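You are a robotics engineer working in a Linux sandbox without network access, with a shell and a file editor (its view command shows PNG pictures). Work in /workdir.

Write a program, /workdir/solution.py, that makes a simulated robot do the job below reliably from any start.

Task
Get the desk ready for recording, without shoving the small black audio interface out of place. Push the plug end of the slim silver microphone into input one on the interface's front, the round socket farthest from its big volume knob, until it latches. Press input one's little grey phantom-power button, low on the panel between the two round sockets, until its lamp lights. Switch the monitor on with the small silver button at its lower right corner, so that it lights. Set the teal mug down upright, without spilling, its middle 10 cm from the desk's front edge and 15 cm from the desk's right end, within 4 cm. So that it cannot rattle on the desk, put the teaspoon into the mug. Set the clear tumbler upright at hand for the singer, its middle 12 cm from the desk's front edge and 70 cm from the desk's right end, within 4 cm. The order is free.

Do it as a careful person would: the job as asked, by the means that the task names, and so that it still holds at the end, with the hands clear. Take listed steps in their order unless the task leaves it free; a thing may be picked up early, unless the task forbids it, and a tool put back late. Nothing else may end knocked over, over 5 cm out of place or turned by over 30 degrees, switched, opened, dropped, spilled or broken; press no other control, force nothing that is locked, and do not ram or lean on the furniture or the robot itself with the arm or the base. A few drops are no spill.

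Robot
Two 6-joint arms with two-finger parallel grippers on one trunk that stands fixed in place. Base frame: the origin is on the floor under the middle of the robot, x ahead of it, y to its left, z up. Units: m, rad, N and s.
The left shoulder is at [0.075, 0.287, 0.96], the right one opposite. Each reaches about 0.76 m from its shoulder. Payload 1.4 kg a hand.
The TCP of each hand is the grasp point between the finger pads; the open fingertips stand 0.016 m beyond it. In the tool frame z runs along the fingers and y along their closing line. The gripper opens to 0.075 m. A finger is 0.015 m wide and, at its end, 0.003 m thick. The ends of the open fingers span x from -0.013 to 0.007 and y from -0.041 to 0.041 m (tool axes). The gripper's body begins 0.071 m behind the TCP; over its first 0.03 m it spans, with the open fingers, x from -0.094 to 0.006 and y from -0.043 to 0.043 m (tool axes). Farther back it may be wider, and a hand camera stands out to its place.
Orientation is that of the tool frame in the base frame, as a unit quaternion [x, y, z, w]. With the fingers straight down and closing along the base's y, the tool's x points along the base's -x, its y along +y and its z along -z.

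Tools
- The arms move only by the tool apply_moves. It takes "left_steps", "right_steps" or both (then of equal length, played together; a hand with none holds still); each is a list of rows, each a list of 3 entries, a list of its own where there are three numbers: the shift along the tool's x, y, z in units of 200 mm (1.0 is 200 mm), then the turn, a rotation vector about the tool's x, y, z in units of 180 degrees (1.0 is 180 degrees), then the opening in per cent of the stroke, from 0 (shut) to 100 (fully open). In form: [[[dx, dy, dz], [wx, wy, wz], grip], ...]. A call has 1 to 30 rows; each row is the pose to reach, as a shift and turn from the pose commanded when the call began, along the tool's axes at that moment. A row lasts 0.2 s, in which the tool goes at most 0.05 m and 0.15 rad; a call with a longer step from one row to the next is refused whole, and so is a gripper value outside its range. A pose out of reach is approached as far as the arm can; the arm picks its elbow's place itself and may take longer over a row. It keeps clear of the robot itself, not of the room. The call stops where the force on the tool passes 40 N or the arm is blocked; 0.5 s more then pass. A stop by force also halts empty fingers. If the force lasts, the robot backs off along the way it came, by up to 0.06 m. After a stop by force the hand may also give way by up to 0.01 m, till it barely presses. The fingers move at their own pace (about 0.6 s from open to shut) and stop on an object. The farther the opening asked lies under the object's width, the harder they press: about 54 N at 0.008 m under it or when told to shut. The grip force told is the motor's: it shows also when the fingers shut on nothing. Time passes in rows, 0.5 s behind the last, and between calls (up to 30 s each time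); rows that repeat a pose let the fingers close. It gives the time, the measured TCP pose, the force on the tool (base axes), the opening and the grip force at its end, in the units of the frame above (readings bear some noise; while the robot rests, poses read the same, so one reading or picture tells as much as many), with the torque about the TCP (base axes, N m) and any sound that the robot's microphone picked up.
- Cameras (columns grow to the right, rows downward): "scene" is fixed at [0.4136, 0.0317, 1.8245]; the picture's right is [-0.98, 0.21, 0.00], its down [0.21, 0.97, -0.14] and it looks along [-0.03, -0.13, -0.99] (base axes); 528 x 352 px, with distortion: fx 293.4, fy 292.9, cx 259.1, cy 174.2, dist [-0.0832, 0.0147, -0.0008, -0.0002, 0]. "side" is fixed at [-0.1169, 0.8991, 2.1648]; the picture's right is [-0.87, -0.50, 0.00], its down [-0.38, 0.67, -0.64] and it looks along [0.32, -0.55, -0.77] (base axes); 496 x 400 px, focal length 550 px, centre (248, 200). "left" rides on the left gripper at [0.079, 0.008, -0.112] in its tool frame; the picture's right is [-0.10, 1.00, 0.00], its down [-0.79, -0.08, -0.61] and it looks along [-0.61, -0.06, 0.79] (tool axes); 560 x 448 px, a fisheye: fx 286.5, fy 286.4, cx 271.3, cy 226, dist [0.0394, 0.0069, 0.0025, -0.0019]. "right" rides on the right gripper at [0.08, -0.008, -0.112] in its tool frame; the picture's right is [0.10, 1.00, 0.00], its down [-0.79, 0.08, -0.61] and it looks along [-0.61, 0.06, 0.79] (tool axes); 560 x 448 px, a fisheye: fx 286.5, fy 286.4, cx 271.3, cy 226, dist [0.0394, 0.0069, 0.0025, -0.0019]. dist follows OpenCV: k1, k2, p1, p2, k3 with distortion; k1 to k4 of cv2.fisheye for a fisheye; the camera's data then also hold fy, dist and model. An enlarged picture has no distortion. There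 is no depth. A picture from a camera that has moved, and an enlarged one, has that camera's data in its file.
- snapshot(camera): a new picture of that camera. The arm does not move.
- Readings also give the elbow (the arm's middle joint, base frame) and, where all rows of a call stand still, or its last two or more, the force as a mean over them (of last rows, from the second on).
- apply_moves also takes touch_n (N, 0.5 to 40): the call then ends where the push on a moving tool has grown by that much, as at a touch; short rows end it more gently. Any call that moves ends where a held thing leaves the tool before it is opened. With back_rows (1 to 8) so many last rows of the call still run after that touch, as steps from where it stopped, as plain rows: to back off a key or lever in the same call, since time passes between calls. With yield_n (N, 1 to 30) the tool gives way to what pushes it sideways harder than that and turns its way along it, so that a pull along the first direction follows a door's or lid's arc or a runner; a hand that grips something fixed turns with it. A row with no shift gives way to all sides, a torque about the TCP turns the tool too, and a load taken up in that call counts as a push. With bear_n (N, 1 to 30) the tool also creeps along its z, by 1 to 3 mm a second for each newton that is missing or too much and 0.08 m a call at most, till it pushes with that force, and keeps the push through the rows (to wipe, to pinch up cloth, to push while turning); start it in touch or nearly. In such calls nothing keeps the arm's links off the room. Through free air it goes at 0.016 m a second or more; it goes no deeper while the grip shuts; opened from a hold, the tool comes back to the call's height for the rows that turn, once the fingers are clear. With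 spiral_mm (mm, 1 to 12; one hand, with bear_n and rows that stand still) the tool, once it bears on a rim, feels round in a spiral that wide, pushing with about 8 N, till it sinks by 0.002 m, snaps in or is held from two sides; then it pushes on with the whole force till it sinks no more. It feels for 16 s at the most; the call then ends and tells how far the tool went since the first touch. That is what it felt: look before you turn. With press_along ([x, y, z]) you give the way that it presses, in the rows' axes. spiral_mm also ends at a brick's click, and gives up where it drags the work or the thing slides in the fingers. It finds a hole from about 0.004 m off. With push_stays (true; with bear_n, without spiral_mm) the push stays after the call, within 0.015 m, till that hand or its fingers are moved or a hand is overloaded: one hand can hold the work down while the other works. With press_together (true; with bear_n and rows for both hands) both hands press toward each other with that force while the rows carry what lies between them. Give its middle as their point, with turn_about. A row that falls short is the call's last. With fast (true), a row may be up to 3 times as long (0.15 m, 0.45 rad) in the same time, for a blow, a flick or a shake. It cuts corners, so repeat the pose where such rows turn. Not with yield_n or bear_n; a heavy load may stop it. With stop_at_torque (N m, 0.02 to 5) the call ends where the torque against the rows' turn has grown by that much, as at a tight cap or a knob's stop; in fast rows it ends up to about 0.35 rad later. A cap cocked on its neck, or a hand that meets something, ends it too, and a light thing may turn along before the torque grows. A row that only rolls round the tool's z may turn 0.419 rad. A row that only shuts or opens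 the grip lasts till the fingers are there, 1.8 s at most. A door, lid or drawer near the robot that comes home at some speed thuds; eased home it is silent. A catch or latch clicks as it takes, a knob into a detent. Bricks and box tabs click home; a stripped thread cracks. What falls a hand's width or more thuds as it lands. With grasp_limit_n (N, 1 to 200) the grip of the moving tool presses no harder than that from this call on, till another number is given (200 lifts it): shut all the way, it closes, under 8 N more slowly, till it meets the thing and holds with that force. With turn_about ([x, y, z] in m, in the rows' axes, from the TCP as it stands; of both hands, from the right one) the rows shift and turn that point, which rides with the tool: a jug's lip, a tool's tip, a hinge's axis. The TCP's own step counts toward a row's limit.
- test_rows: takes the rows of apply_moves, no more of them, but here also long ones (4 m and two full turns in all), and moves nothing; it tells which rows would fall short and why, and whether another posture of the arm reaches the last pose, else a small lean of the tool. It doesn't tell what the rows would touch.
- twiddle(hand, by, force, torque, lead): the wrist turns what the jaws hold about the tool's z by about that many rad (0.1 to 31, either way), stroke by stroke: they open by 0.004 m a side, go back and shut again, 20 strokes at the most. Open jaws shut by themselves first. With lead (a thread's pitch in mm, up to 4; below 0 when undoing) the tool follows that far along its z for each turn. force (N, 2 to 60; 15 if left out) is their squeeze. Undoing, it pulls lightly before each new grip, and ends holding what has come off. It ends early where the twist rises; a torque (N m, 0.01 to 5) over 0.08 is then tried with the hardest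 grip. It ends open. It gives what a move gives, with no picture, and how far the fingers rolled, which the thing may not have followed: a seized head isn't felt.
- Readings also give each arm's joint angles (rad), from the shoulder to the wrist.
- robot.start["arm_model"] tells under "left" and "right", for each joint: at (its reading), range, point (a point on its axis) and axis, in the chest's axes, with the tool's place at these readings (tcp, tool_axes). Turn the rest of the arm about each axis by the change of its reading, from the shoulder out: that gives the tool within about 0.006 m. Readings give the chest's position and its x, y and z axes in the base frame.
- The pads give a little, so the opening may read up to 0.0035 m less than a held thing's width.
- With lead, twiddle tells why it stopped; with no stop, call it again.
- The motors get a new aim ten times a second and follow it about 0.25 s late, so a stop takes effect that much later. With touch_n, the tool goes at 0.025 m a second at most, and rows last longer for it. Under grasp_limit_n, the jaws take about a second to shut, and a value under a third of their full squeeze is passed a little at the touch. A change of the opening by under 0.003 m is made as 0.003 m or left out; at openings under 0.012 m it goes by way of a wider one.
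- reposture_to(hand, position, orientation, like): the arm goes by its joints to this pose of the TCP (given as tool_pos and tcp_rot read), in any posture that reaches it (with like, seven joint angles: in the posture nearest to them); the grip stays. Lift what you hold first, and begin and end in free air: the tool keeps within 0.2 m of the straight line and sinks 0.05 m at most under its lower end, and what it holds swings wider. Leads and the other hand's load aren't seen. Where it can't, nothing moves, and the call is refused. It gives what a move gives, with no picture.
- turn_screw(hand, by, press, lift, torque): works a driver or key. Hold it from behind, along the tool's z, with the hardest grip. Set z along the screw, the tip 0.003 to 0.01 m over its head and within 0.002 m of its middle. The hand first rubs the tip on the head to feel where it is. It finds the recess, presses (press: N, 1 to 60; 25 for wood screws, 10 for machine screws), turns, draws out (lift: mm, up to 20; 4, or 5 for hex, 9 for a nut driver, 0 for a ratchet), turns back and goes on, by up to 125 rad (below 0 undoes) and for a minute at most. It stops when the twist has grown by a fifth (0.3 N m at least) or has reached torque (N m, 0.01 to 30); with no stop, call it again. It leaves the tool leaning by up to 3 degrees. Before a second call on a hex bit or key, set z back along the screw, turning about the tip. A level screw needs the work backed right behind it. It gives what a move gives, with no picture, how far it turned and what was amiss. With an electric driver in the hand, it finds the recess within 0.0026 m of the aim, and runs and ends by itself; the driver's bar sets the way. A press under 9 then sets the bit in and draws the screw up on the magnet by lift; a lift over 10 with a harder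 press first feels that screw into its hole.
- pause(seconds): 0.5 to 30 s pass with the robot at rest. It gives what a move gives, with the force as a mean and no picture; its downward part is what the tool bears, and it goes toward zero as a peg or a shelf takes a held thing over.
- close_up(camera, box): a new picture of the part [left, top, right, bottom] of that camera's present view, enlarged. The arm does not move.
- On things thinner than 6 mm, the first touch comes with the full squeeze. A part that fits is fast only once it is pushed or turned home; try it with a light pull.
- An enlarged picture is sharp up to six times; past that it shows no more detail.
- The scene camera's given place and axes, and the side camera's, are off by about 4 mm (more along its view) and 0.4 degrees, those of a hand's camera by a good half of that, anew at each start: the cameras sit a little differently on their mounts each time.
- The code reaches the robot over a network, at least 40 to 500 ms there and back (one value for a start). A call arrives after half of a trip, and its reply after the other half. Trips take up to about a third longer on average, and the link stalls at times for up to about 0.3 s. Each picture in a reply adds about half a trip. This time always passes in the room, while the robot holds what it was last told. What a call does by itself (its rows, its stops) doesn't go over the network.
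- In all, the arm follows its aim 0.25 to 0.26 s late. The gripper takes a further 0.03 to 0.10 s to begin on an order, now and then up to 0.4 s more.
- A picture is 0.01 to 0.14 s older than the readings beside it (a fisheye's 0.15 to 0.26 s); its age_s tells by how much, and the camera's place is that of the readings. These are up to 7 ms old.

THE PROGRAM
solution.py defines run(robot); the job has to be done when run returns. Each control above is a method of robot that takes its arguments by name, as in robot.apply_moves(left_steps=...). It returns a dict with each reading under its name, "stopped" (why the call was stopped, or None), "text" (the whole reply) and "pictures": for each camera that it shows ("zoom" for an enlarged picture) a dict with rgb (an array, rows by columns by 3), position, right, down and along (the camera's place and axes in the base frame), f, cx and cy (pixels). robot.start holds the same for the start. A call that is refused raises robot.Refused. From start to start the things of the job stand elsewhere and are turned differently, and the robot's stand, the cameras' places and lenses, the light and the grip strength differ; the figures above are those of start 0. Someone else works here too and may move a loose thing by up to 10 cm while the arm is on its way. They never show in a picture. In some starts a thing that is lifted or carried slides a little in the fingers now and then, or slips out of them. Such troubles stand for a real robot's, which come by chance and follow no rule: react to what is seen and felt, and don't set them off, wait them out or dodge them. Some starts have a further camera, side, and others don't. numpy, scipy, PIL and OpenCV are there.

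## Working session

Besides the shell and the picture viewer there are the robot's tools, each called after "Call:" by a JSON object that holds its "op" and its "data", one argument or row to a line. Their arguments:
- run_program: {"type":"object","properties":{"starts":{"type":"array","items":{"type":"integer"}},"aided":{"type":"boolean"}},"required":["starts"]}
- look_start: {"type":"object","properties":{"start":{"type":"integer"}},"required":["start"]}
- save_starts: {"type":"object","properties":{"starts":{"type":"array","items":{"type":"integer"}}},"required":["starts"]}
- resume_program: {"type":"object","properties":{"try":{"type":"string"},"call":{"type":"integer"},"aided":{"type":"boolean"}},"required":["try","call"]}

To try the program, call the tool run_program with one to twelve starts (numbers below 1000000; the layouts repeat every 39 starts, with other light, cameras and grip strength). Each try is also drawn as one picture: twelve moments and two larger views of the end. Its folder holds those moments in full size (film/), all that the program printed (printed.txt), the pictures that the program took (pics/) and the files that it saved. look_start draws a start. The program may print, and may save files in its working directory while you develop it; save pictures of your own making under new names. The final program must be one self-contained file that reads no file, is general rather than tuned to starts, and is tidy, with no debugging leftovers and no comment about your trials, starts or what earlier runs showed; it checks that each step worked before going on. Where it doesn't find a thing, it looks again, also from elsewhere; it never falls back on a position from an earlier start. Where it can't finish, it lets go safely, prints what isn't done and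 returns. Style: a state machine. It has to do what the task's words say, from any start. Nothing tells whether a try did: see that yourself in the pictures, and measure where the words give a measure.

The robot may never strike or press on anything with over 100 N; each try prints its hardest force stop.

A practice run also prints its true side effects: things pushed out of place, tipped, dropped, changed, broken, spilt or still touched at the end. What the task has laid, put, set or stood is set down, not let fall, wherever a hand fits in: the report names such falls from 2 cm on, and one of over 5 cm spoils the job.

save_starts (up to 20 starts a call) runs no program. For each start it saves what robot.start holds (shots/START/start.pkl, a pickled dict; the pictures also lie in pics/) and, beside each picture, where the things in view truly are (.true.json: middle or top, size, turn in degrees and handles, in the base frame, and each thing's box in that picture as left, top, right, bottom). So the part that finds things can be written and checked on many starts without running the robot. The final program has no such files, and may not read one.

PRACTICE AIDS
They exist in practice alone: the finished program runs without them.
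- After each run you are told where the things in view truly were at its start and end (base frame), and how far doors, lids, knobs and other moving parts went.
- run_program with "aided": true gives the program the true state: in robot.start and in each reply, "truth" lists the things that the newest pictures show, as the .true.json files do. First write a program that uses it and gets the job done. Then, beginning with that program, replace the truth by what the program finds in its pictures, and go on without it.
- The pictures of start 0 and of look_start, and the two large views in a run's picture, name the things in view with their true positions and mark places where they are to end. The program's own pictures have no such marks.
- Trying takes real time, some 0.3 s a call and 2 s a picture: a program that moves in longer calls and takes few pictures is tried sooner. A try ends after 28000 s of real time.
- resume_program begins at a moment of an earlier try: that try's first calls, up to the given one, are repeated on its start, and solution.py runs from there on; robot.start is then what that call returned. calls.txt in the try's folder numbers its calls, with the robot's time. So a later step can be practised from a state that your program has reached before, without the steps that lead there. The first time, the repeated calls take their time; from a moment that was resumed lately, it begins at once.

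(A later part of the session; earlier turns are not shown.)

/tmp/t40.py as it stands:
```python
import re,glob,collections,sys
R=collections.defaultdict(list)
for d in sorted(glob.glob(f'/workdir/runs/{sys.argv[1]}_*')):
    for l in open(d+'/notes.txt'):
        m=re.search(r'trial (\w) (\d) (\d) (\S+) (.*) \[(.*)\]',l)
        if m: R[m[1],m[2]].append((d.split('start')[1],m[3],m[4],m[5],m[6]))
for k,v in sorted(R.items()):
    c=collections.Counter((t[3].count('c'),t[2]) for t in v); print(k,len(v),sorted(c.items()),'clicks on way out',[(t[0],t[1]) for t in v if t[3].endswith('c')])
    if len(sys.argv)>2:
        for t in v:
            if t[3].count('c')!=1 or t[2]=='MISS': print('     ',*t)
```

Call:
{"op": "run_program", "data": {
  "starts": [0,4,6,24,27,36],
  "aided": true
}}

```text
start 0: the program ran to its end; ended at 1447 s after 775 calls; force stops 0; side effects: none; picture: runs/054_start0/film.png
truly, at the start (base frame, m): audio interface middle [0.555, -0.057, 0.761], turned -84.0 degrees; mug middle [0.394, -0.339, 0.775], turned 103.0 degrees; desk front top [0.385, 0.25, 0.728], turned -90.0 degrees; teaspoon middle [0.336, -0.147, 0.735], turned 14.0 degrees; tumbler middle [0.449, 0.307, 0.774], turned -91.0 degrees; condenser microphone middle [0.332, 0.2, 0.738], turned -90.0 degrees; input one gain knob middle [0.48, 0.003, 0.78], turned to 0.0 degrees (shut 0.0, open 270.0); input two gain knob middle [0.484, -0.04, 0.781], turned to 0.0 degrees (shut 0.0, open 270.0); monitor mix knob middle [0.487, -0.059, 0.78], turned to 135.0 degrees (shut 0.0, open 270.0); main volume knob middle [0.492, -0.129, 0.776], turned to 45.0 degrees (shut 0.0, open 270.0); memory card middle [0.546, 0.182, 0.729], turned -78.0 degrees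; headphone volume knob middle [0.497, -0.158, 0.783], turned to 0.0 degrees (shut 0.0, open 270.0); headphone plug middle [0.502, -0.158, 0.755], turned -84.0 degrees
truly, at the end (base frame, m): audio interface middle [0.549, -0.055, 0.751], turned -86.0 degrees; monitor power button middle [0.722, 0.135, 0.868], slid to -0.0 (shut 0.0, open 0.002); mug middle [0.394, -0.339, 0.775], turned 103.0 degrees; desk front top [0.385, 0.25, 0.728], turned -90.0 degrees; teaspoon middle [0.336, -0.147, 0.735], turned 14.0 degrees; tumbler middle [0.449, 0.307, 0.774], turned -91.0 degrees; usb stick middle [0.629, 0.178, 0.732], turned -105.0 degrees; memory card middle [0.546, 0.182, 0.729], turned -78.0 degrees; keypad zero key middle [0.583, 0.284, 0.736], slid to -0.0 (shut 0.0, open 0.002); input one gain knob middle [0.473, 0.006, 0.759], turned to 0.0 degrees (shut 0.0, open 270.0); right ctrl key middle [0.581, 0.377, 0.736], slid to -0.0 (shut 0.0, open 0.002); return key middle [0.619, 0.382, 0.739], slid to -0.0 (shut 0.0, open 0.002); delete key middle [0.656, 0.38, 0.742], slid to -0.0 (shut 0.0, open 0.002); right shift key middle [0.6, 0.386, 0.738], slid to -0.0 (shut 0.0, open 0.002); menu key middle [0.581, 0.4, 0.736], slid to -0.0 (shut 0.0, open 0.002); f eleven key middle [0.674, 0.396, 0.744], slid to -0.0 (shut 0.0, open 0.002)
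truly, parts that move: input one gain knob turns from 0 (shut) to 270 (open) degrees: 0 at the start, 0 to 0 on the way, 0 at the end; input two gain knob turns from 0 (shut) to 270 (open) degrees: 0 at the start, 0 to 0 on the way, 0 at the end; monitor mix knob turns from 0 (shut) to 270 (open) degrees: 135 at the start, 135 to 135 on the way, 135 at the end; main volume knob turns from 0 (shut) to 270 (open) degrees: 45 at the start, 45 to 45 on the way, 45 at the end; headphone volume knob turns from 0 (shut) to 270 (open) degrees: 0 at the start, 0 to 0 on the way, 0 at the end; monitor power button slides from 0 (shut) to 2 (open) mm: -0 at the start, -0 to 1.5 on the way, -0 at the end; right speaker power switch turns from -11 (shut) to 11 (open) degrees: -11 at the start, -11 to -11 on the way, -11 at the end; enter key slides from 0 (shut) to 2 (open) mm: -0 at the start, -0 to -0 on the way, -0 at the end

start 4: the program ran to its end; ended at 1675 s after 820 calls; force stops 0; side effects: none; picture: runs/054_start4/film.png
truly, at the start (base frame, m): audio interface middle [0.555, -0.057, 0.761], turned -84.0 degrees; mug middle [0.429, -0.234, 0.775], turned -149.0 degrees; desk front top [0.385, 0.25, 0.728], turned -90.0 degrees; teaspoon middle [0.315, -0.277, 0.735], turned 86.0 degrees; tumbler middle [0.484, 0.251, 0.774], turned -27.0 degrees; condenser microphone middle [0.332, 0.2, 0.738], turned -90.0 degrees; headphone volume knob middle [0.497, -0.158, 0.783], turned to 0.0 degrees (shut 0.0, open 270.0); main volume knob middle [0.492, -0.129, 0.776], turned to 45.0 degrees (shut 0.0, open 270.0); monitor mix knob middle [0.487, -0.059, 0.78], turned to 135.0 degrees (shut 0.0, open 270.0); input two gain knob middle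 [0.484, -0.04, 0.781], turned to 0.0 degrees (shut 0.0, open 270.0); headphone plug middle [0.502, -0.158, 0.755], turned -84.0 degrees; memory card middle [0.546, 0.182, 0.729], turned -78.0 degrees; enter key middle [0.584, 0.24, 0.736], slid to -0.0 (shut 0.0, open 0.002); keypad point key middle [0.584, 0.258, 0.736], slid to -0.0 (shut 0.0, open 0.002); keypad zero key middle [0.583, 0.284, 0.736], slid to -0.0 (shut 0.0, open 0.002); keypad equals key middle [0.603, 0.241, 0.738], slid to -0.0 (shut 0.0, open 0.002)
truly, at the end (base frame, m): audio interface middle [0.551, -0.058, 0.751], turned -85.0 degrees; monitor power button middle [0.722, 0.135, 0.868], slid to -0.0 (shut 0.0, open 0.002); mug middle [0.429, -0.234, 0.775], turned -149.0 degrees; desk front top [0.385, 0.25, 0.728], turned -90.0 degrees; teaspoon middle [0.315, -0.277, 0.735], turned 86.0 degrees; tumbler middle [0.484, 0.251, 0.774], turned -27.0 degrees; usb stick middle [0.629, 0.178, 0.732], turned -105.0 degrees; memory card middle [0.546, 0.182, 0.729], turned -78.0 degrees; keypad plus key middle [0.622, 0.241, 0.739], slid to -0.0 (shut 0.0, open 0.002); keypad equals key middle [0.603, 0.241, 0.738], slid to -0.0 (shut 0.0, open 0.002); keypad minus key middle [0.64, 0.242, 0.741], slid to -0.0 (shut 0.0, open 0.002); clear key middle [0.659, 0.242, 0.742], slid to -0.0 (shut 0.0, open 0.002); keypad six key middle [0.621, 0.259, 0.739], slid to -0.0 (shut 0.0, open 0.002); keypad three key middle [0.603, 0.258, 0.738], slid to -0.0 (shut 0.0, open 0.002); keypad nine key middle [0.64, 0.259, 0.741], slid to -0.0 (shut 0.0, open 0.002); sleep key middle [0.677, 0.242, 0.744], slid to -0.0 (shut 0.0, open 0.002)
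truly, parts that move: headphone volume knob turns from 0 (shut) to 270 (open) degrees: 0 at the start, 0 to 0 on the way, 0 at the end; main volume knob turns from 0 (shut) to 270 (open) degrees: 45 at the start, 45 to 45 on the way, 45 at the end; monitor mix knob turns from 0 (shut) to 270 (open) degrees: 135 at the start, 135 to 135 on the way, 135 at the end; input two gain knob turns from 0 (shut) to 270 (open) degrees: 0 at the start, 0 to 0 on the way, 0 at the end; enter key slides from 0 (shut) to 2 (open) mm: -0 at the start, -0 to -0 on the way, -0 at the end; keypad point key slides from 0 (shut) to 2 (open) mm: -0 at the start, -0 to -0 on the way, -0 at the end; keypad zero key slides from 0 (shut) to 2 (open) mm: -0 at the start, -0 to -0 on the way, -0 at the end; keypad equals key slides from 0 (shut) to 2 (open) mm: -0 at the start, -0 to -0 on the way, -0 at the end

start 6: the program ran to its end; ended at 1513 s after 839 calls; force stops 0; side effects: interface was pushed out of place; picture: runs/054_start6/film.png
truly, at the start (base frame, m): audio interface middle [0.605, -0.057, 0.761], turned -84.0 degrees; mug middle [0.487, -0.361, 0.775], turned -130.0 degrees; desk front top [0.435, 0.25, 0.728], turned -90.0 degrees; teaspoon middle [0.358, -0.213, 0.735], turned 5.0 degrees; tumbler middle [0.481, 0.279, 0.774], turned -109.0 degrees; condenser microphone middle [0.382, 0.2, 0.738], turned -90.0 degrees; input one gain knob middle [0.53, 0.003, 0.78], turned to 0.0 degrees (shut 0.0, open 270.0); monitor mix knob middle [0.537, -0.058, 0.78], turned to 135.0 degrees (shut 0.0, open 270.0); input two gain knob middle [0.534, -0.04, 0.781], turned to 0.0 degrees (shut 0.0, open 270.0); main volume knob middle [0.542,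 -0.129, 0.776], turned to 45.0 degrees (shut 0.0, open 270.0); headphone volume knob middle [0.547, -0.158, 0.783], turned to 0.0 degrees (shut 0.0, open 270.0); headphone plug middle [0.552, -0.158, 0.755], turned -84.0 degrees
truly, at the end (base frame, m): audio interface middle [0.6, -0.055, 0.751], turned -86.0 degrees; monitor power button middle [0.772, 0.135, 0.868], slid to -0.0 (shut 0.0, open 0.002); mug middle [0.487, -0.361, 0.775], turned -130.0 degrees; desk front top [0.435, 0.25, 0.728], turned -90.0 degrees; teaspoon middle [0.358, -0.213, 0.735], turned 5.0 degrees; tumbler middle [0.481, 0.279, 0.774], turned -109.0 degrees; usb stick middle [0.679, 0.178, 0.732], turned -105.0 degrees; memory card middle [0.596, 0.182, 0.729], turned -78.0 degrees; keypad zero key middle [0.633, 0.285, 0.736], slid to -0.0 (shut 0.0, open 0.002); input one gain knob middle [0.524, 0.006, 0.759], turned to 0.0 degrees (shut 0.0, open 270.0); input two gain knob middle [0.527, -0.037, 0.76], turned to 0.0 degrees (shut 0.0, open 270.0); return key middle [0.669, 0.382, 0.739], slid to -0.0 (shut 0.0, open 0.002); right shift key middle [0.65, 0.386, 0.738], slid to -0.0 (shut 0.0, open 0.002); monitor mix knob middle [0.529, -0.055, 0.759], turned to 135.0 degrees (shut 0.0, open 270.0); condenser microphone middle [0.382, 0.2, 0.738], turned -90.0 degrees; portable hard drive middle [0.93, 0.225, 0.782], turned -93.0 degrees
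truly, parts that move: input one gain knob turns from 0 (shut) to 270 (open) degrees: 0 at the start, 0 to 0 on the way, 0 at the end; monitor mix knob turns from 0 (shut) to 270 (open) degrees: 135 at the start, 135 to 135 on the way, 135 at the end; input two gain knob turns from 0 (shut) to 270 (open) degrees: 0 at the start, 0 to 0 on the way, 0 at the end; main volume knob turns from 0 (shut) to 270 (open) degrees: 45 at the start, 45 to 45 on the way, 45 at the end; headphone volume knob turns from 0 (shut) to 270 (open) degrees: 0 at the start, 0 to 0 on the way, 0 at the end; monitor power button slides from 0 (shut) to 2 (open) mm: -0 at the start, -0 to 1.5 on the way, -0 at the end; input one phantom power button slides from 0 (shut) to 2 (open) mm: -0 at the start, -0 to 1.5 on the way, -0 at the end; right speaker power switch turns from -11 (shut) to 11 (open) degrees: -11 at the start, -11 to -11 on the way, -11 at the end

start 24: the program ran to its end; ended at 1337 s after 730 calls; force stops 0; side effects: none; picture: runs/054_start24/film.png
truly, at the start (base frame, m): audio interface middle [0.605, -0.057, 0.761], turned -84.0 degrees; mug middle [0.519, -0.296, 0.775], turned -95.0 degrees; desk front top [0.435, 0.25, 0.728], turned -90.0 degrees; teaspoon middle [0.372, -0.25, 0.735], turned 138.0 degrees; tumbler middle [0.453, 0.324, 0.774], turned -111.0 degrees; condenser microphone middle [0.382, 0.2, 0.738], turned -90.0 degrees; headphone volume knob middle [0.547, -0.158, 0.783], turned to 0.0 degrees (shut 0.0, open 270.0); main volume knob middle [0.542, -0.129, 0.776], turned to 45.0 degrees (shut 0.0, open 270.0); monitor mix knob middle [0.537, -0.059, 0.78], turned to 135.0 degrees (shut 0.0, open 270.0); input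 two gain knob middle [0.534, -0.04, 0.781], turned to 0.0 degrees (shut 0.0, open 270.0); headphone plug middle [0.552, -0.158, 0.755], turned -84.0 degrees; memory card middle [0.596, 0.182, 0.729], turned -78.0 degrees; enter key middle [0.634, 0.24, 0.736], slid to -0.0 (shut 0.0, open 0.002)
truly, at the end (base frame, m): audio interface middle [0.602, -0.053, 0.751], turned -87.0 degrees; monitor power button middle [0.773, 0.135, 0.868], slid to -0.0 (shut 0.0, open 0.002); mug middle [0.519, -0.296, 0.775], turned -95.0 degrees; desk front top [0.435, 0.25, 0.728], turned -90.0 degrees; teaspoon middle [0.372, -0.25, 0.735], turned 138.0 degrees; tumbler middle [0.453, 0.324, 0.774], turned -111.0 degrees; usb stick middle [0.679, 0.178, 0.732], turned -105.0 degrees; keypad plus key middle [0.672, 0.241, 0.739], slid to -0.0 (shut 0.0, open 0.002); keypad equals key middle [0.653, 0.241, 0.738], slid to -0.0 (shut 0.0, open 0.002); memory card middle [0.596, 0.182, 0.729], turned -78.0 degrees; keypad minus key middle [0.69, 0.242, 0.741], slid to -0.0 (shut 0.0, open 0.002); enter key middle [0.634, 0.24, 0.736], slid to -0.0 (shut 0.0, open 0.002); clear key middle [0.709, 0.242, 0.742], slid to -0.0 (shut 0.0, open 0.002); keypad six key middle [0.671, 0.259, 0.739], slid to -0.0 (shut 0.0, open 0.002); keypad three key middle [0.653, 0.258, 0.738], slid to -0.0 (shut 0.0, open 0.002); keypad nine key middle [0.69, 0.259, 0.741], slid to -0.0 (shut 0.0, open 0.002)
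truly, parts that move: headphone volume knob turns from 0 (shut) to 270 (open) degrees: 0 at the start, 0 to 0 on the way, 0 at the end; main volume knob turns from 0 (shut) to 270 (open) degrees: 45 at the start, 45 to 45 on the way, 45 at the end; monitor mix knob turns from 0 (shut) to 270 (open) degrees: 135 at the start, 135 to 135 on the way, 135 at the end; input two gain knob turns from 0 (shut) to 270 (open) degrees: 0 at the start, 0 to 0 on the way, 0 at the end; enter key slides from 0 (shut) to 2 (open) mm: -0 at the start, -0 to -0 on the way, -0 at the end; monitor power button slides from 0 (shut) to 2 (open) mm: -0 at the start, -0 to 1.5 on the way, -0 at the end; right speaker power switch turns from -11 (shut) to 11 (open) degrees: -11 at the start, -11 to -11 on the way, -11 at the end; keypad equals key slides from 0 (shut) to 2 (open) mm: -0 at the start, -0 to -0 on the way, -0 at the end

start 27: the program ran to its end; ended at 1377 s after 828 calls; force stops 0; side effects: none; picture: runs/054_start27/film.png
truly, at the start (base frame, m): audio interface middle [0.555, -0.057, 0.761], turned -84.0 degrees; mug middle [0.419, -0.328, 0.775], turned -145.0 degrees; desk front top [0.385, 0.25, 0.728], turned -90.0 degrees; teaspoon middle [0.314, -0.057, 0.735], turned 164.0 degrees; tumbler middle [0.458, 0.39, 0.774], turned -168.0 degrees; condenser microphone middle [0.332, 0.2, 0.738], turned -90.0 degrees; headphone volume knob middle [0.497, -0.158, 0.783], turned to 0.0 degrees (shut 0.0, open 270.0); main volume knob middle [0.492, -0.129, 0.776], turned to 45.0 degrees (shut 0.0, open 270.0); monitor mix knob middle [0.487, -0.059, 0.78], turned to 135.0 degrees (shut 0.0, open 270.0); input two gain knob middle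 [0.484, -0.04, 0.781], turned to 0.0 degrees (shut 0.0, open 270.0); headphone plug middle [0.502, -0.158, 0.755], turned -84.0 degrees; memory card middle [0.546, 0.182, 0.729], turned -78.0 degrees; enter key middle [0.584, 0.24, 0.736], slid to -0.0 (shut 0.0, open 0.002); keypad point key middle [0.584, 0.258, 0.736], slid to -0.0 (shut 0.0, open 0.002); keypad zero key middle [0.583, 0.284, 0.736], slid to -0.0 (shut 0.0, open 0.002); keypad equals key middle [0.603, 0.241, 0.738], slid to -0.0 (shut 0.0, open 0.002)
truly, at the end (base frame, m): audio interface middle [0.545, -0.053, 0.752], turned -89.0 degrees; monitor power button middle [0.722, 0.135, 0.868], slid to -0.0 (shut 0.0, open 0.002); mug middle [0.419, -0.328, 0.775], turned -145.0 degrees; desk front top [0.385, 0.25, 0.728], turned -90.0 degrees; teaspoon middle [0.314, -0.057, 0.735], turned 164.0 degrees; tumbler middle [0.458, 0.39, 0.774], turned -168.0 degrees; usb stick middle [0.629, 0.178, 0.732], turned -105.0 degrees; keypad plus key middle [0.622, 0.241, 0.739], slid to -0.0 (shut 0.0, open 0.002); memory card middle [0.546, 0.182, 0.729], turned -78.0 degrees; keypad equals key middle [0.603, 0.241, 0.738], slid to -0.0 (shut 0.0, open 0.002); keypad minus key middle [0.64, 0.242, 0.741], slid to -0.0 (shut 0.0, open 0.002); enter key middle [0.584, 0.24, 0.736], slid to -0.0 (shut 0.0, open 0.002); clear key middle [0.659, 0.242, 0.742], slid to -0.0 (shut 0.0, open 0.002); keypad six key middle [0.621, 0.259, 0.739], slid to -0.0 (shut 0.0, open 0.002); keypad three key middle [0.603, 0.258, 0.738], slid to -0.0 (shut 0.0, open 0.002); sleep key middle [0.677, 0.242, 0.744], slid to -0.0 (shut 0.0, open 0.002)
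truly, parts that move: headphone volume knob turns from 0 (shut) to 270 (open) degrees: 0 at the start, 0 to 0 on the way, 0 at the end; main volume knob turns from 0 (shut) to 270 (open) degrees: 45 at the start, 45 to 45 on the way, 45 at the end; monitor mix knob turns from 0 (shut) to 270 (open) degrees: 135 at the start, 135 to 135 on the way, 135 at the end; input two gain knob turns from 0 (shut) to 270 (open) degrees: 0 at the start, 0 to 0 on the way, 0 at the end; enter key slides from 0 (shut) to 2 (open) mm: -0 at the start, -0 to -0 on the way, -0 at the end; keypad point key slides from 0 (shut) to 2 (open) mm: -0 at the start, -0 to -0 on the way, -0 at the end; keypad zero key slides from 0 (shut) to 2 (open) mm: -0 at the start, -0 to -0 on the way, -0 at the end; keypad equals key slides from 0 (shut) to 2 (open) mm: -0 at the start, -0 to -0 on the way, -0 at the end

start 36: the program ran to its end; ended at 970 s after 580 calls; force stops 0; side effects: none; picture: runs/054_start36/film.png
truly, at the start (base frame, m): audio interface middle [0.559, -0.061, 0.761], turned -79.0 degrees; mug middle [0.463, -0.336, 0.775], turned 85.0 degrees; desk front top [0.385, 0.25, 0.728], turned -90.0 degrees; teaspoon middle [0.4, -0.167, 0.735], turned 102.0 degrees; tumbler middle [0.538, 0.131, 0.774], turned -130.0 degrees; condenser microphone middle [0.332, 0.2, 0.738], turned -90.0 degrees; monitor mix knob middle [0.491, -0.069, 0.779], turned to 135.0 degrees (shut 0.0, open 270.0); headphone volume knob middle [0.51, -0.167, 0.783], turned to 0.0 degrees (shut 0.0, open 270.0); main volume knob middle [0.503, -0.139, 0.776], turned to 45.0 degrees (shut 0.0, open 270.0); input two gain knob middle [0.487, -0.051, 0.78], turned to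 0.0 degrees (shut 0.0, open 270.0); input one gain knob middle [0.478, -0.008, 0.779], turned to 0.0 degrees (shut 0.0, open 270.0); headphone plug middle [0.515, -0.167, 0.755], turned -79.0 degrees; memory card middle [0.546, 0.182, 0.729], turned -78.0 degrees; enter key middle [0.584, 0.24, 0.736], slid to -0.0 (shut 0.0, open 0.002); keypad point key middle [0.584, 0.258, 0.736], slid to -0.0 (shut 0.0, open 0.002); keypad equals key middle [0.603, 0.241, 0.738], slid to -0.0 (shut 0.0, open 0.002)
truly, at the end (base frame, m): audio interface middle [0.553, -0.061, 0.751], turned -81.0 degrees; monitor power button middle [0.721, 0.135, 0.868], slid to -0.0 (shut 0.0, open 0.002); mug middle [0.463, -0.336, 0.775], turned 85.0 degrees; desk front top [0.385, 0.25, 0.728], turned -90.0 degrees; teaspoon middle [0.4, -0.167, 0.735], turned 102.0 degrees; tumbler middle [0.538, 0.131, 0.774], turned -130.0 degrees; memory card middle [0.546, 0.182, 0.729], turned -78.0 degrees; enter key middle [0.584, 0.24, 0.736], slid to -0.0 (shut 0.0, open 0.002); keypad equals key middle [0.603, 0.241, 0.738], slid to -0.0 (shut 0.0, open 0.002); keypad plus key middle [0.622, 0.241, 0.739], slid to -0.0 (shut 0.0, open 0.002); usb stick middle [0.629, 0.178, 0.732], turned -105.0 degrees; keypad minus key middle [0.64, 0.242, 0.741], slid to -0.0 (shut 0.0, open 0.002); condenser microphone middle [0.332, 0.2, 0.738], turned -90.0 degrees; clear key middle [0.659, 0.242, 0.742], slid to -0.0 (shut 0.0, open 0.002); keypad star key middle [0.658, 0.26, 0.742], slid to -0.0 (shut 0.0, open 0.002); input one gain knob middle [0.472, -0.007, 0.759], turned to 0.0 degrees (shut 0.0, open 270.0)
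truly, parts that move: monitor mix knob turns from 0 (shut) to 270 (open) degrees: 135 at the start, 135 to 135 on the way, 135 at the end; headphone volume knob turns from 0 (shut) to 270 (open) degrees: 0 at the start, 0 to 0 on the way, 0 at the end; main volume knob turns from 0 (shut) to 270 (open) degrees: 45 at the start, 45 to 45 on the way, 45 at the end; input two gain knob turns from 0 (shut) to 270 (open) degrees: 0 at the start, 0 to 0 on the way, 0 at the end; input one gain knob turns from 0 (shut) to 270 (open) degrees: 0 at the start, 0 to 0 on the way, 0 at the end; enter key slides from 0 (shut) to 2 (open) mm: -0 at the start, -0 to -0 on the way, -0 at the end; keypad point key slides from 0 (shut) to 2 (open) mm: -0 at the start, -0 to -0 on the way, -0 at the end; keypad equals key slides from 0 (shut) to 2 (open) mm: -0 at the start, -0 to -0 on the way, -0 at the end
k,arm); f=monitor_fingering(desk,arm,bezel)
                                      ~~~~~~~~~~~~~~~~~^^^^^^^^^^^^^^^^
  File "solution.py", line 1828, in monitor_fingering
    raise Setback(f"something is in the way of {BEZEL.name}")
<run_path>.Setback: something is in the way of the monitor's button
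```

```bash
cd /workdir; ls; python3 /tmp/t40.py 054; cat src/60_buttons.py
```

```text
__pycache__
dev
pics
runs
shots
solution.py
src
start0
tools
view
('M', '0') 40 [((0, 'ok'), 3), ((1, 'MISS'), 3), ((1, 'ok'), 30), ((2, 'MISS'), 1), ((2, 'ok'), 3)] clicks on way out []
('M', '1') 40 [((0, 'MISS'), 3), ((0, 'ok'), 2), ((1, 'MISS'), 3), ((1, 'ok'), 29), ((2, 'ok'), 3)] clicks on way out []
('M', '2') 40 [((0, 'MISS'), 1), ((0, 'ok'), 7), ((1, 'MISS'), 2), ((1, 'ok'), 21), ((2, 'MISS'), 8), ((2, 'ok'), 1)] clicks on way out []
('M', '3') 40 [((0, 'MISS'), 2), ((0, 'ok'), 1), ((1, 'MISS'), 2), ((1, 'ok'), 31), ((2, 'MISS'), 3), ((2, 'ok'), 1)] clicks on way out []
('P', '0') 72 [((0, '-'), 1), ((1, '-'), 45), ((2, '-'), 24), ((3, '-'), 1), ((4, '-'), 1)] clicks on way out []
('P', '1') 72 [((1, '-'), 59), ((2, '-'), 13)] clicks on way out []
('P', '2') 72 [((1, '-'), 59), ((2, '-'), 12), ((4, '-'), 1)] clicks on way out []
('P', '3') 72 [((1, '-'), 63), ((2, '-'), 8), ((3, '-'), 1)] clicks on way out []


# ---------------------------------------------------------------- buttons

PHANTOM_OPENING = 0.055
PAST_THE_CLICK = (1.0, 2.0)                       # N more, which take a button to the end of its travel


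class Fingering:
    """How a hand meets a face's button: its turn, the point of it that touches (in tool axes),
    and the least gap at which it is clear of the face's other controls and can still see it."""

    def __init__(self, face, R, tip, standoff):
        self.face, self.R, self.tip, self.standoff = face, R, np.asarray(tip, float), standoff

    def at(self, pose, gap):
        """The tool's pose with that point so far before the button of a face at a pose."""
        return Pose(pose(self.face.button + gap * EZ) - self.R @ self.tip, self.R)


def look_at_face(rig, arm, face, pose, reach=25, spread=0.15, play=0.05):
    picture = rig.close_up(arm.side, pose(np.array(face.middle) / 1000), face.extent + reach / 2000)
    return face.find(picture, pose, reach, spread, play), picture


def press(rig, arm, fingering, pose, forces):
    """Line the finger up before a button by sight, press it home and draw straight back."""
    face, tip, standoff = fingering.face, fingering.tip, fingering.standoff
    arm.step_to(fingering.at(pose, standoff + 0.012))
    pose = look_at_face(rig, arm, face, pose, 12, 0.07)[0]
    inward = -pose.R[:, 2]
    arm.line_up(fingering.at(pose, standoff), inward, tip, 0.002)
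    pose = look_at_face(rig, arm, face, pose, 10, 0.07)[0]
    note("gap", (pose.inverse()(arm.pose(tip)) - face.button) * 1e3)
    if np.linalg.norm(arm.miss(fingering.at(pose, standoff), tip, inward)) > 0.001:
        arm.line_up(fingering.at(pose, standoff), inward, tip, 0.001)

    def push(force):
        arm.lean(force * inward, arm.pose(tip), fingering.at(pose, -0.0012), speed=0.02)
        note("press", force, (pose.inverse()(arm.pose(tip)) - face.button) * 1e3, tr("box"))

    try:
        for force in forces:
            push(force)
            if "click" in rig.heard:
                for more in PAST_THE_CLICK:
                    push(force + more)
                break
    finally:
        arm.draw_back(fingering.at(pose, standoff + 0.015))
        note("out", (pose.inverse()(arm.pose(tip)) - face.button) * 1e3)


def plan_phantom(desk, arm):
    """A fingering, a pose to look from, and one to come from that keeps clear of the hand on the lid; or None.

    The open hand lies on its side and presses with its lower finger, which passes under the gain knob.
    Where the robot's body is in the way, it points more steeply until it is near the panel.
    """
    panel, tip = desk.panel(), [0.0015, PHANTOM_OPENING / 2 - 0.0003, TIP[2]]
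    for strictly, dip, pitch, swing in product((True, False), (0, 8, 14), (70, 65), (-14, -20, -26, -8)):
        yaw = bearing(-panel.R[:, 2]) + swing * DEGREE
        fingering, coming = (Fingering(PANEL, tool_turn(yaw, (pitch - less) * DEGREE, -90 * DEGREE), tip, 0.013)
                             for less in (0, dip))
        near = [fingering.at(panel, 0.0), fingering.at(panel, 0.035)]
        far = [coming.at(panel, 0.045).shifted(0.01 * EZ), coming.at(panel, 0.04).shifted(0.03 * EZ - 0.06 * panel.R[:, 0])]
        if arm.reaches(*near, strictly=strictly) and arm.reaches(*far, strictly=True) and all(
                desk.clearance(pose(hand_shape(PHANTOM_OPENING)), (INTERFACE,)) > 0.008 for pose in near + far):
            note("phantom", dip, pitch, swing)
            return fingering, *far
    return None


def press_phantom(rig, desk, plan):
    arm, (fingering, lookout, gate) = rig.left, plan
    arm.opening = PHANTOM_OPENING
    arm.travel(gate)
    try:
        arm.follow([lookout], speed=0.08, rest=2)
        panel, _ = look_twice(arm, lambda: look_at_face(rig, arm, PANEL, desk.panel(), 35, 0.2, 0.15), lookout.toward(gate, 0.5))
        press(rig, arm, fingering, panel, (0, 0.8, 1.6, 2.4))
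        note("pic", rig.close_up(arm.side, panel([0.04, 0, 0]), 0.07), tr("box"))
    finally:
        arm.glide(gate, speed=0.08)


def find_bezel(rig, desk, arm):
    """Look along the back of the desk for the monitor's lower right corner."""
    for along, height in ((0.6, 0.15), (0.6, 0.25), (0.8, 0.15), (0.4, 0.15)):
        wall = desk.corner @ Pose([0.45, along, height], turn(EZ * BEZEL.curl) @ np.c_[-EY, EZ, -EX])
        lookout = desk.corner @ Pose([0.24, along, height + 0.08], tool_turn(0, 55 * DEGREE))
        if arm.reaches(lookout):
            arm.travel(lookout)
            with suppress(Setback):
                picture = rig.close_up(arm.side, wall([[-0.15, -0.08, 0], [0.15, 0.08, 0]]))
                return BEZEL.find(picture, wall, 130, 0.3, 0.08)
    raise OutOfSight(BEZEL.name)


def monitor_fingering(desk, arm, bezel):
    """The shut fingers point at the button nearly level, so that the camera under them can see it."""
    tilted, level = (Fingering(BEZEL, tool_turn(bearing(-bezel.R[:, 2]), pitch * DEGREE), TIP, 0.028) for pitch in (84, 90))
    fingering = tilted if arm.reaches(tilted.at(bezel, -0.02)) else level
    if min(desk.hand_room(fingering.at(bezel, gap), 0.0) for gap in (0.0, 0.065)) < 0.008:
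        raise Setback(f"something is in the way of {BEZEL.name}")
    return fingering


def switch_monitor_on(rig, desk):
    """Press the monitor's button unless its lamp is lit. Gives whether the lamp is lit then."""
    arm = rig.left
    arm.opening = 0.0
    bezel = find_bezel(rig, desk, arm)
    note("bezel", (bezel.p - desk.corner.p) * 1e3)
    fingering = monitor_fingering(desk, arm, bezel)
    arm.follow([fingering.at(bezel, 0.065)], speed=0.12, rest=2)
    try:
        bezel, picture = look_twice(arm, lambda: look_at_face(rig, arm, BEZEL, bezel, 35, 0.2))
        note("bezel", (bezel.p - desk.corner.p) * 1e3)
        if not BEZEL.lit(picture, bezel):
            rig.heard = ""
            with arm.stretched():
                press(rig, arm, fingering, bezel, (0, 1, 2, 3, 4, 6))
            arm.step_to(fingering.at(bezel, 0.065))
            bezel, picture = look_at_face(rig, arm, BEZEL, bezel)
    finally:
        arm.glide(arm.aim.shifted(0.07 * bezel.R[:, 2] + 0.03 * EZ))
    return BEZEL.lit(picture, bezel)
```

```bash
cd /workdir; cat dev/m4.py; cat /tmp/t40.py
```

```text
def stroke(rig,arm,f,pose,s):
    inward=-pose.R[:,2]; tip=f.tip; marks=[]
    def mark():
        n=rig.heard.count('click'); rig.heard=''
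        marks.append(f"{(pose.inverse()(arm.pose(tip))-f.face.button)[2]*1e3:.1f}"+'c'*n); return n
    def aim(gap,force):
        q=arm.solve(f.at(pose,gap)); return arm.within_range(q+arm.free_lead+arm.chain.give(q,force*inward,f.at(pose,0)(tip)))
    rig.heard=''; arm.pressing=True
    if s<3:
        v=(0.006,0.010,0.016)[s]; c=(aim(0,1)(tip)-aim(0,0)(tip))@inward; free=f.standoff+0.001; total=free+3*c
        us=np.minimum(np.arange(1,int(total/v/0.2)+4)*v*0.2,total)
        arm.play([aim(f.standoff-min(u,free),max(u-free,0)/c) for u in us]); mark(); marks[-1]+=f' k{c*1e3:.1f}'.replace('c','')
    else:
        arm.lean(0*inward,arm.pose(tip),f.at(pose,0.001),speed=0.02); mark(); arm.pressing=True
        arm.play([aim(0.001-0.0022*u,3*u) for u in np.linspace(0,1,6)[1:]]+[aim(-0.0012,3)]*2); mark()
    at=(pose.inverse()(arm.pose(tip))-f.face.button)*1e3
    return marks,at,mark
def back(arm,f,pose,gap):
    goal=f.at(pose,gap)
    arm.pressing=False; q=arm.joints; target=arm.solve(goal,q); way=np.where(np.abs(target-q)>0.002,np.sign(target-q),np.sign(arm.way_in))
    lead=arm.free_lead+(way-np.sign(arm.way_in))*FRICTION_LAG
    arm.play([arm.within_range(q+(target-q)*u+lead) for u in (0.5,0.85,1,1)]); arm.sliding=way
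def main(robot):
    rig,desk=begin(robot); arm=rig.left; plan=plan_phantom(desk,arm)
    if plan:
        f,lookout,gate=plan
        try:
            steady_interface(rig,desk); arm.opening=PHANTOM_OPENING; arm.travel(gate); arm.follow([lookout],speed=0.08,rest=2)
            pose=look_at_face(rig,arm,PANEL,desk.panel(),35,0.2,0.15)[0]; arm.step_to(f.at(pose,0.025))
            pose=look_at_face(rig,arm,PANEL,pose,15,0.1,0.08)[0]
            for k in range(48):
                arm.line_up(f.at(pose,f.standoff),-pose.R[:,2],f.tip,0.0012)
                pose=look_at_face(rig,arm,PANEL,pose,15,0.1,0.08)[0]
                if np.linalg.norm(arm.miss(f.at(pose,f.standoff),f.tip,-pose.R[:,2]))>0.001: arm.line_up(f.at(pose,f.standoff),-pose.R[:,2],f.tip,0.001)
                marks,at,mark=stroke(rig,arm,f,pose,k%4); back(arm,f,pose,0.028); mark()
                note('trial P',k%4,1,'-',' '.join(marks),at[:2])
                if 20<=k<26 and 'side' in robot.start['pictures']:
                    for cam in('left','side'): note('wide',rig.close_up(cam,pose([[-0.02,-0.02,0],[0.2,0.02,0],[0.09,0.02,-0.1]]),0.01))
        except Setback as e: note('SETBACK',e)
        try: arm.glide(gate,speed=0.08)
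        except Setback: pass
        Job.clear_away(type('J',(),{'rig':rig})())
    arm.opening=0.0
    bezel=find_bezel(rig,desk,arm); f=monitor_fingering(desk,arm,bezel)
    arm.follow([f.at(bezel,0.065)],speed=0.12,rest=2)
    bezel,picture=look_at_face(rig,arm,BEZEL,bezel,35,0.2); lit=BEZEL.lit(picture,bezel); inward=-bezel.R[:,2]
    arm.step_to(f.at(bezel,0.04)); bezel=look_at_face(rig,arm,BEZEL,bezel,12,0.07)[0]; f.standoff=0.02
    for k in range(32):
        arm.line_up(f.at(bezel,0.02),inward,f.tip,0.0015)
        marks,at,mark=stroke(rig,arm,f,bezel,k%4); back(arm,f,bezel,0.035); mark()
        try: bezel,picture=look_at_face(rig,arm,BEZEL,bezel,12,0.07)
        except Setback: note('lost'); bezel,picture=look_at_face(rig,arm,BEZEL,bezel,30,0.2)
        now=BEZEL.lit(picture,bezel); note('trial M',k%4,1,'ok' if now!=lit else 'MISS',' '.join(marks),at[:2]); lit=now
    arm.glide(arm.aim.shifted(0.07*bezel.R[:,2]+0.03*EZ))
import re,glob,collections,sys
R=collections.defaultdict(list)
for d in sorted(glob.glob(f'/workdir/runs/{sys.argv[1]}_*')):
    for l in open(d+'/notes.txt'):
        m=re.search(r'trial (\w) (\d) (\d) (\S+) (.*) \[(.*)\]',l)
        if m: R[m[1],m[2]].append((d.split('start')[1],m[3],m[4],m[5],m[6]))
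for k,v in sorted(R.items()):
    c=collections.Counter((t[3].count('c'),t[2]) for t in v); print(k,len(v),sorted(c.items()),'clicks on way out',[(t[0],t[1]) for t in v if t[3].endswith('c')])
    if len(sys.argv)>2:
        for t in v:
            if t[3].count('c')!=1 or t[2]=='MISS': print('     ',*t)
```

```bash
cd /workdir; ls runs | tail -8; for d in runs/054_*; do echo $d; grep -E "wide|trial P" $d/notes.txt | sed -n 18,40p | cut -c1-150; done | head -90; cat dev/env.py
```

```text
053_start5
053_start6
054_start0
054_start24
054_start27
054_start36
054_start4
054_start6
runs/054_start0
#214 t398 trial P 1 1 - -1.6c k3.9 29.8 [-0.2 1.9]
#225 t418 trial P 2 1 - -1.9c k4.0 29.2 [-0.076 1.277]
#235 t436 trial P 3 1 - 0.5 -2.2c 28.1 [-0.094 1.104]
#250 t466 trial P 0 1 - -2.0c k3.9 29.3 [-1.242 -0.175]
#251 t466 wide 
#252 t466 wide 
#261 t484 trial P 1 1 - -2.1c k3.9 29.3 [-0.7 1.7]
#262 t484 wide 
#263 t484 wide 
#272 t501 trial P 2 1 - -1.9c k3.9 27.6 [-0.502 1.35 ]
#273 t501 wide 
#274 t501 wide 
#282 t516 trial P 3 1 - 0.8 -1.7c 29.5 [-0.4 2. ]
#283 t516 wide 
#284 t516 wide 
#309 t566 trial P 0 1 - -2.1cc k3.9 28.6 [-0.671 0.706]
#310 t566 wide 
#311 t566 wide 
#318 t580 trial P 1 1 - -2.1c k3.9 28.7 [-0.71  1.266]
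#319 t580 wide 
#320 t580 wide 
#329 t597 trial P 2 1 - -2.0c k3.9 28.8 [-0.5 1.8]
#337 t611 trial P 3 1 - 0.7 -2.0c 28.0 [-0.958 -0.069]
runs/054_start24
#193 t354 trial P 1 1 - -2.1c k4.2 29.1 [-1.023 0.694]
#202 t370 trial P 2 1 - -2.2c k4.2 28.3 [-0.874 1.4 ]
#210 t383 trial P 3 1 - 0.5 -2.3c 29.1 [-0.871 1.147]
#217 t398 trial P 0 1 - -2.2c k4.2 29.0 [-0.926 -0.508]
#218 t398 wide 
#219 t398 wide 
#226 t412 trial P 1 1 - -2.6c k4.3 28.1 [-0.68  1.125]
#227 t412 wide 
#228 t412 wide 
#237 t429 trial P 2 1 - -1.9c k4.2 29.8 [-0.193 1.212]
#238 t429 wide 
#239 t429 wide 
#247 t443 trial P 3 1 - 1.2 -2.2c 28.9 [-0.884 0.777]
#248 t443 wide 
#249 t443 wide 
#256 t458 trial P 0 1 - -2.4cc k4.3 28.1 [-0.769 0.735]
#257 t458 wide 
#258 t458 wide 
#265 t472 trial P 1 1 - -2.5c k4.3 29.2 [-1.044 0.026]
#266 t472 wide 
#267 t472 wide 
#274 t485 trial P 2 1 - -2.5c k4.2 29.1 [-2. -0.3]
#284 t502 trial P 3 1 - 0.8 -2.2c 28.7 [-1.392 0.59 ]
runs/054_start27
#231 t383 trial P 1 1 - -2.4c k4.3 29.4 [-1.356 1.312]
#244 t404 trial P 2 1 - -2.6c k4.3 28.4 [-0.3 3.7]
#258 t427 trial P 3 1 - 0.1 -2.2c 28.2 [-0.9 2. ]
#269 t447 trial P 0 1 - -2.4c k4.3 28.9 [-0.935 0.781]
#270 t447 wide 
#271 t447 wide 
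#282 t466 trial P 1 1 - -2.9c k4.3 28.2 [-1.6 2.7]
#283 t466 wide 
#284 t466 wide 
#293 t481 trial P 2 1 - -3.1c k4.3 27.5 [-2.  1.4]
#294 t481 wide 
#295 t481 wide 
#303 t494 trial P 3 1 - 0.4 -2.5c 28.8 [-1.279 0.827]
#304 t494 wide 
#305 t494 wide 
#314 t511 trial P 0 1 - -2.2cc k4.3 28.4 [-0.628 0.469]
#315 t511 wide 
#316 t511 wide 
#325 t527 trial P 1 1 - -2.9c k4.3 29.4 [-1.6 2.3]
#326 t527 wide 
#327 t527 wide 
#342 t551 trial P 2 1 - -2.6c k4.3 28.7 [-1.5 1. ]
#354 t570 trial P 3 1 - -0.1 -2.5c 27.9 [-0.5 2.9]
runs/054_start36
#244 t411 trial P 1 1 - -1.9cc k4.1 29.7 [0.067 0.955]
#253 t425 trial P 2 1 - -2.2c k4.1 27.8 [0.4 3.2]
#267 t448 trial P 3 1 - 0.4 -2.6c 29.2 [-0.256 1.292]
#274 t462 trial P 0 1 - -2.9cc k4.1 29.0 [-1.462 -0.811]
#275 t462 wide 
#276 t462 wide 
#283 t474 trial P 1 1 - -2.6c k4.1 28.5 [-1.9 0.3]
#284 t474 wide 
#285 t474 wide 
#294 t489 trial P 2 1 - -2.7cc k4.1 27.0 [-0.7 2. ]
#295 t489 wide 
#296 t489 wide 
#304 t502 trial P 3 1 - 0.6 -2.6c 28.0 [-0.6 1.9]
#305 t502 wide 
#306 t502 wide 
#315 t519 trial P 0 1 - -2.0c k4.1 28.0 [0.587 1.225]
#316 t519 wide 
import pickle,glob,json,sys,time
def note(*a): pass
for _f in sorted(glob.glob("/workdir/src/[1-8]*.py")): exec(compile(open(_f).read(),_f,"exec"))
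np.set_printoptions(precision=4, suppress=True, linewidth=200); D=np.radians
def log(run): return pickle.load(open(f'/workdir/runs/{run}/log.pkl','rb'))
def pic(r): return Picture(list(r['pictures'].values())[0])
def tagged(run,tag): return [pic(r) for n,k,r in log(run) if r.get('tag')==tag]
def truth(r): return {t['name']:t for t in r.get('truth',[])}
def flat(p,pose,a0,a1,b0,b1,s):
    A,B=np.meshgrid(np.arange(a0,a1,1/s),np.arange(b1,b0,-1/s))
    im=p.sample(p.pixel(pose(np.stack([A,B,0*A],-1)/1e3))).copy()
    return im
def ticks(im,a0,a1,b0,b1,s,step=10):
    im=im.copy()
    for A in range(int(np.ceil(a0/step)*step),int(a1),step): x=int((A-a0)*s); cv2.putText(im,str(A),(x+1,10),0,0.35,(255,255,0)); cv2.line(im,(x,0),(x,14),(255,255,0))
    for B in range(int(np.ceil(b0/step)*step),int(b1),step): y=int((b1-B)*s); cv2.putText(im,str(B),(0,y),0,0.35,(255,255,0)); cv2.line(im,(0,y),(14,y),(255,255,0))
    return im
def show(rows,name='a'):
    rows=[np.hstack([cv2.copyMakeBorder(i,0,max(j.shape[0] for j in r)-i.shape[0],0,0,0) for i in r]) if isinstance(r,list) else r for r in rows]
    W=max(r.shape[1] for r in rows); cv2.imwrite(f'/workdir/view/{name}.png',np.vstack([cv2.copyMakeBorder(r,0,0,0,W-r.shape[1],0) for r in rows])[:,:,::-1])
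def grid(ims,cols,name='a'): show([ims[i:i+cols] for i in range(0,len(ims),cols)],name)
def true_panel(T):
    g=T['audio interface']; a=heading(np.radians(g['yaw'])); R=turn(a*np.radians(g['tilt']-90))@np.c_[a,EZ,np.cross(a,EZ)]
    return Pose(np.array(g['centre'])-R@[0.0895,0.0005,-0.0645],R)
def true_bezel(T):
    o=np.array(T['desk front']['top'])-[0.385,0.25,0.728]
    return Pose(o+[0.722,0.135,0.868],turn(-EZ*0.195)@np.c_[-EY,EZ,-EX])
def overlay(p,pose,edges_of,im=None,k=1):
    im=(p.rgb.copy() if k==1 else cv2.resize(p.rgb,None,fx=k,fy=k,interpolation=cv2.INTER_CUBIC)) if im is None else im
    for line,_,_ in edges_of(pose.inverse()(p.pose.p)):
        for q in p.pixel(pose(line)):
            if np.all(np.abs(q)<5000): cv2.circle(im,tuple(np.round(((q+0.5)*k-0.5)).astype(int)),1,(0,255,0),-1)
    return im
def tool_of(r,side): return Pose(r[side+'_tool_pos'],Rotation.from_quat(r[side+'_tcp_rot']).as_matrix())
def withtool(run,side):
    last=None
    for i,(n,k,r) in enumerate(log(run)):
        if 'left_tool_pos' in r: last=r
        if n in('snapshot','close_up') and k['camera']==side: yield i,r.get('tag'),pic(r),tool_of(last,side),last[side+'_gripper_width']
def true_mic(T):
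    return Pose(np.array(T['condenser microphone']['centre'])+[0.08,0,0],np.c_[EZ,EY,-EX])
def layout(s):
    T={}
    for f in sorted(glob.glob(f'/workdir/shots/{s%39}/pics/*.true.json')):
        for t in json.load(open(f))['things']: T.setdefault(t['name'],t)
    return T
S=[3,5,6,10,14,17,24,26,27,30,33,36]
def ortho(ps,z,g):
    P=Pose([0.42,0,z],np.c_[-EY,EX,EZ]); out=None
    for p in ps:
        f,seen=flattened(p,P,560,290,g)
        out=f*seen[...,None] if out is None else np.where(seen[...,None],f,out)
    return out
def true_pose(T,th):
    if th is MUG:
        t=T['mug']; h=heading(D(t['yaw'])); return Pose(np.r_[(np.array(t['centre'])-0.019*h)[:2],0.823],turn(EZ*D(t['yaw'])))
    if th is TUMBLER: return Pose(np.r_[T['tumbler']['centre'][:2],0.82],np.eye(3))
    if th is SPOON: return Pose(T['teaspoon']['centre'],turn(EZ*D(T['teaspoon']['yaw'])))
    if th is MIC: return Pose(T['condenser microphone']['centre'],np.eye(3))
    t=T['audio interface']; return Pose(t['centre'],turn(EZ*D(t['yaw']+90)))
def P_(run,i):
    n,k,r=log(run)[i]; return Picture(list(r['pictures'].values())[0])
```

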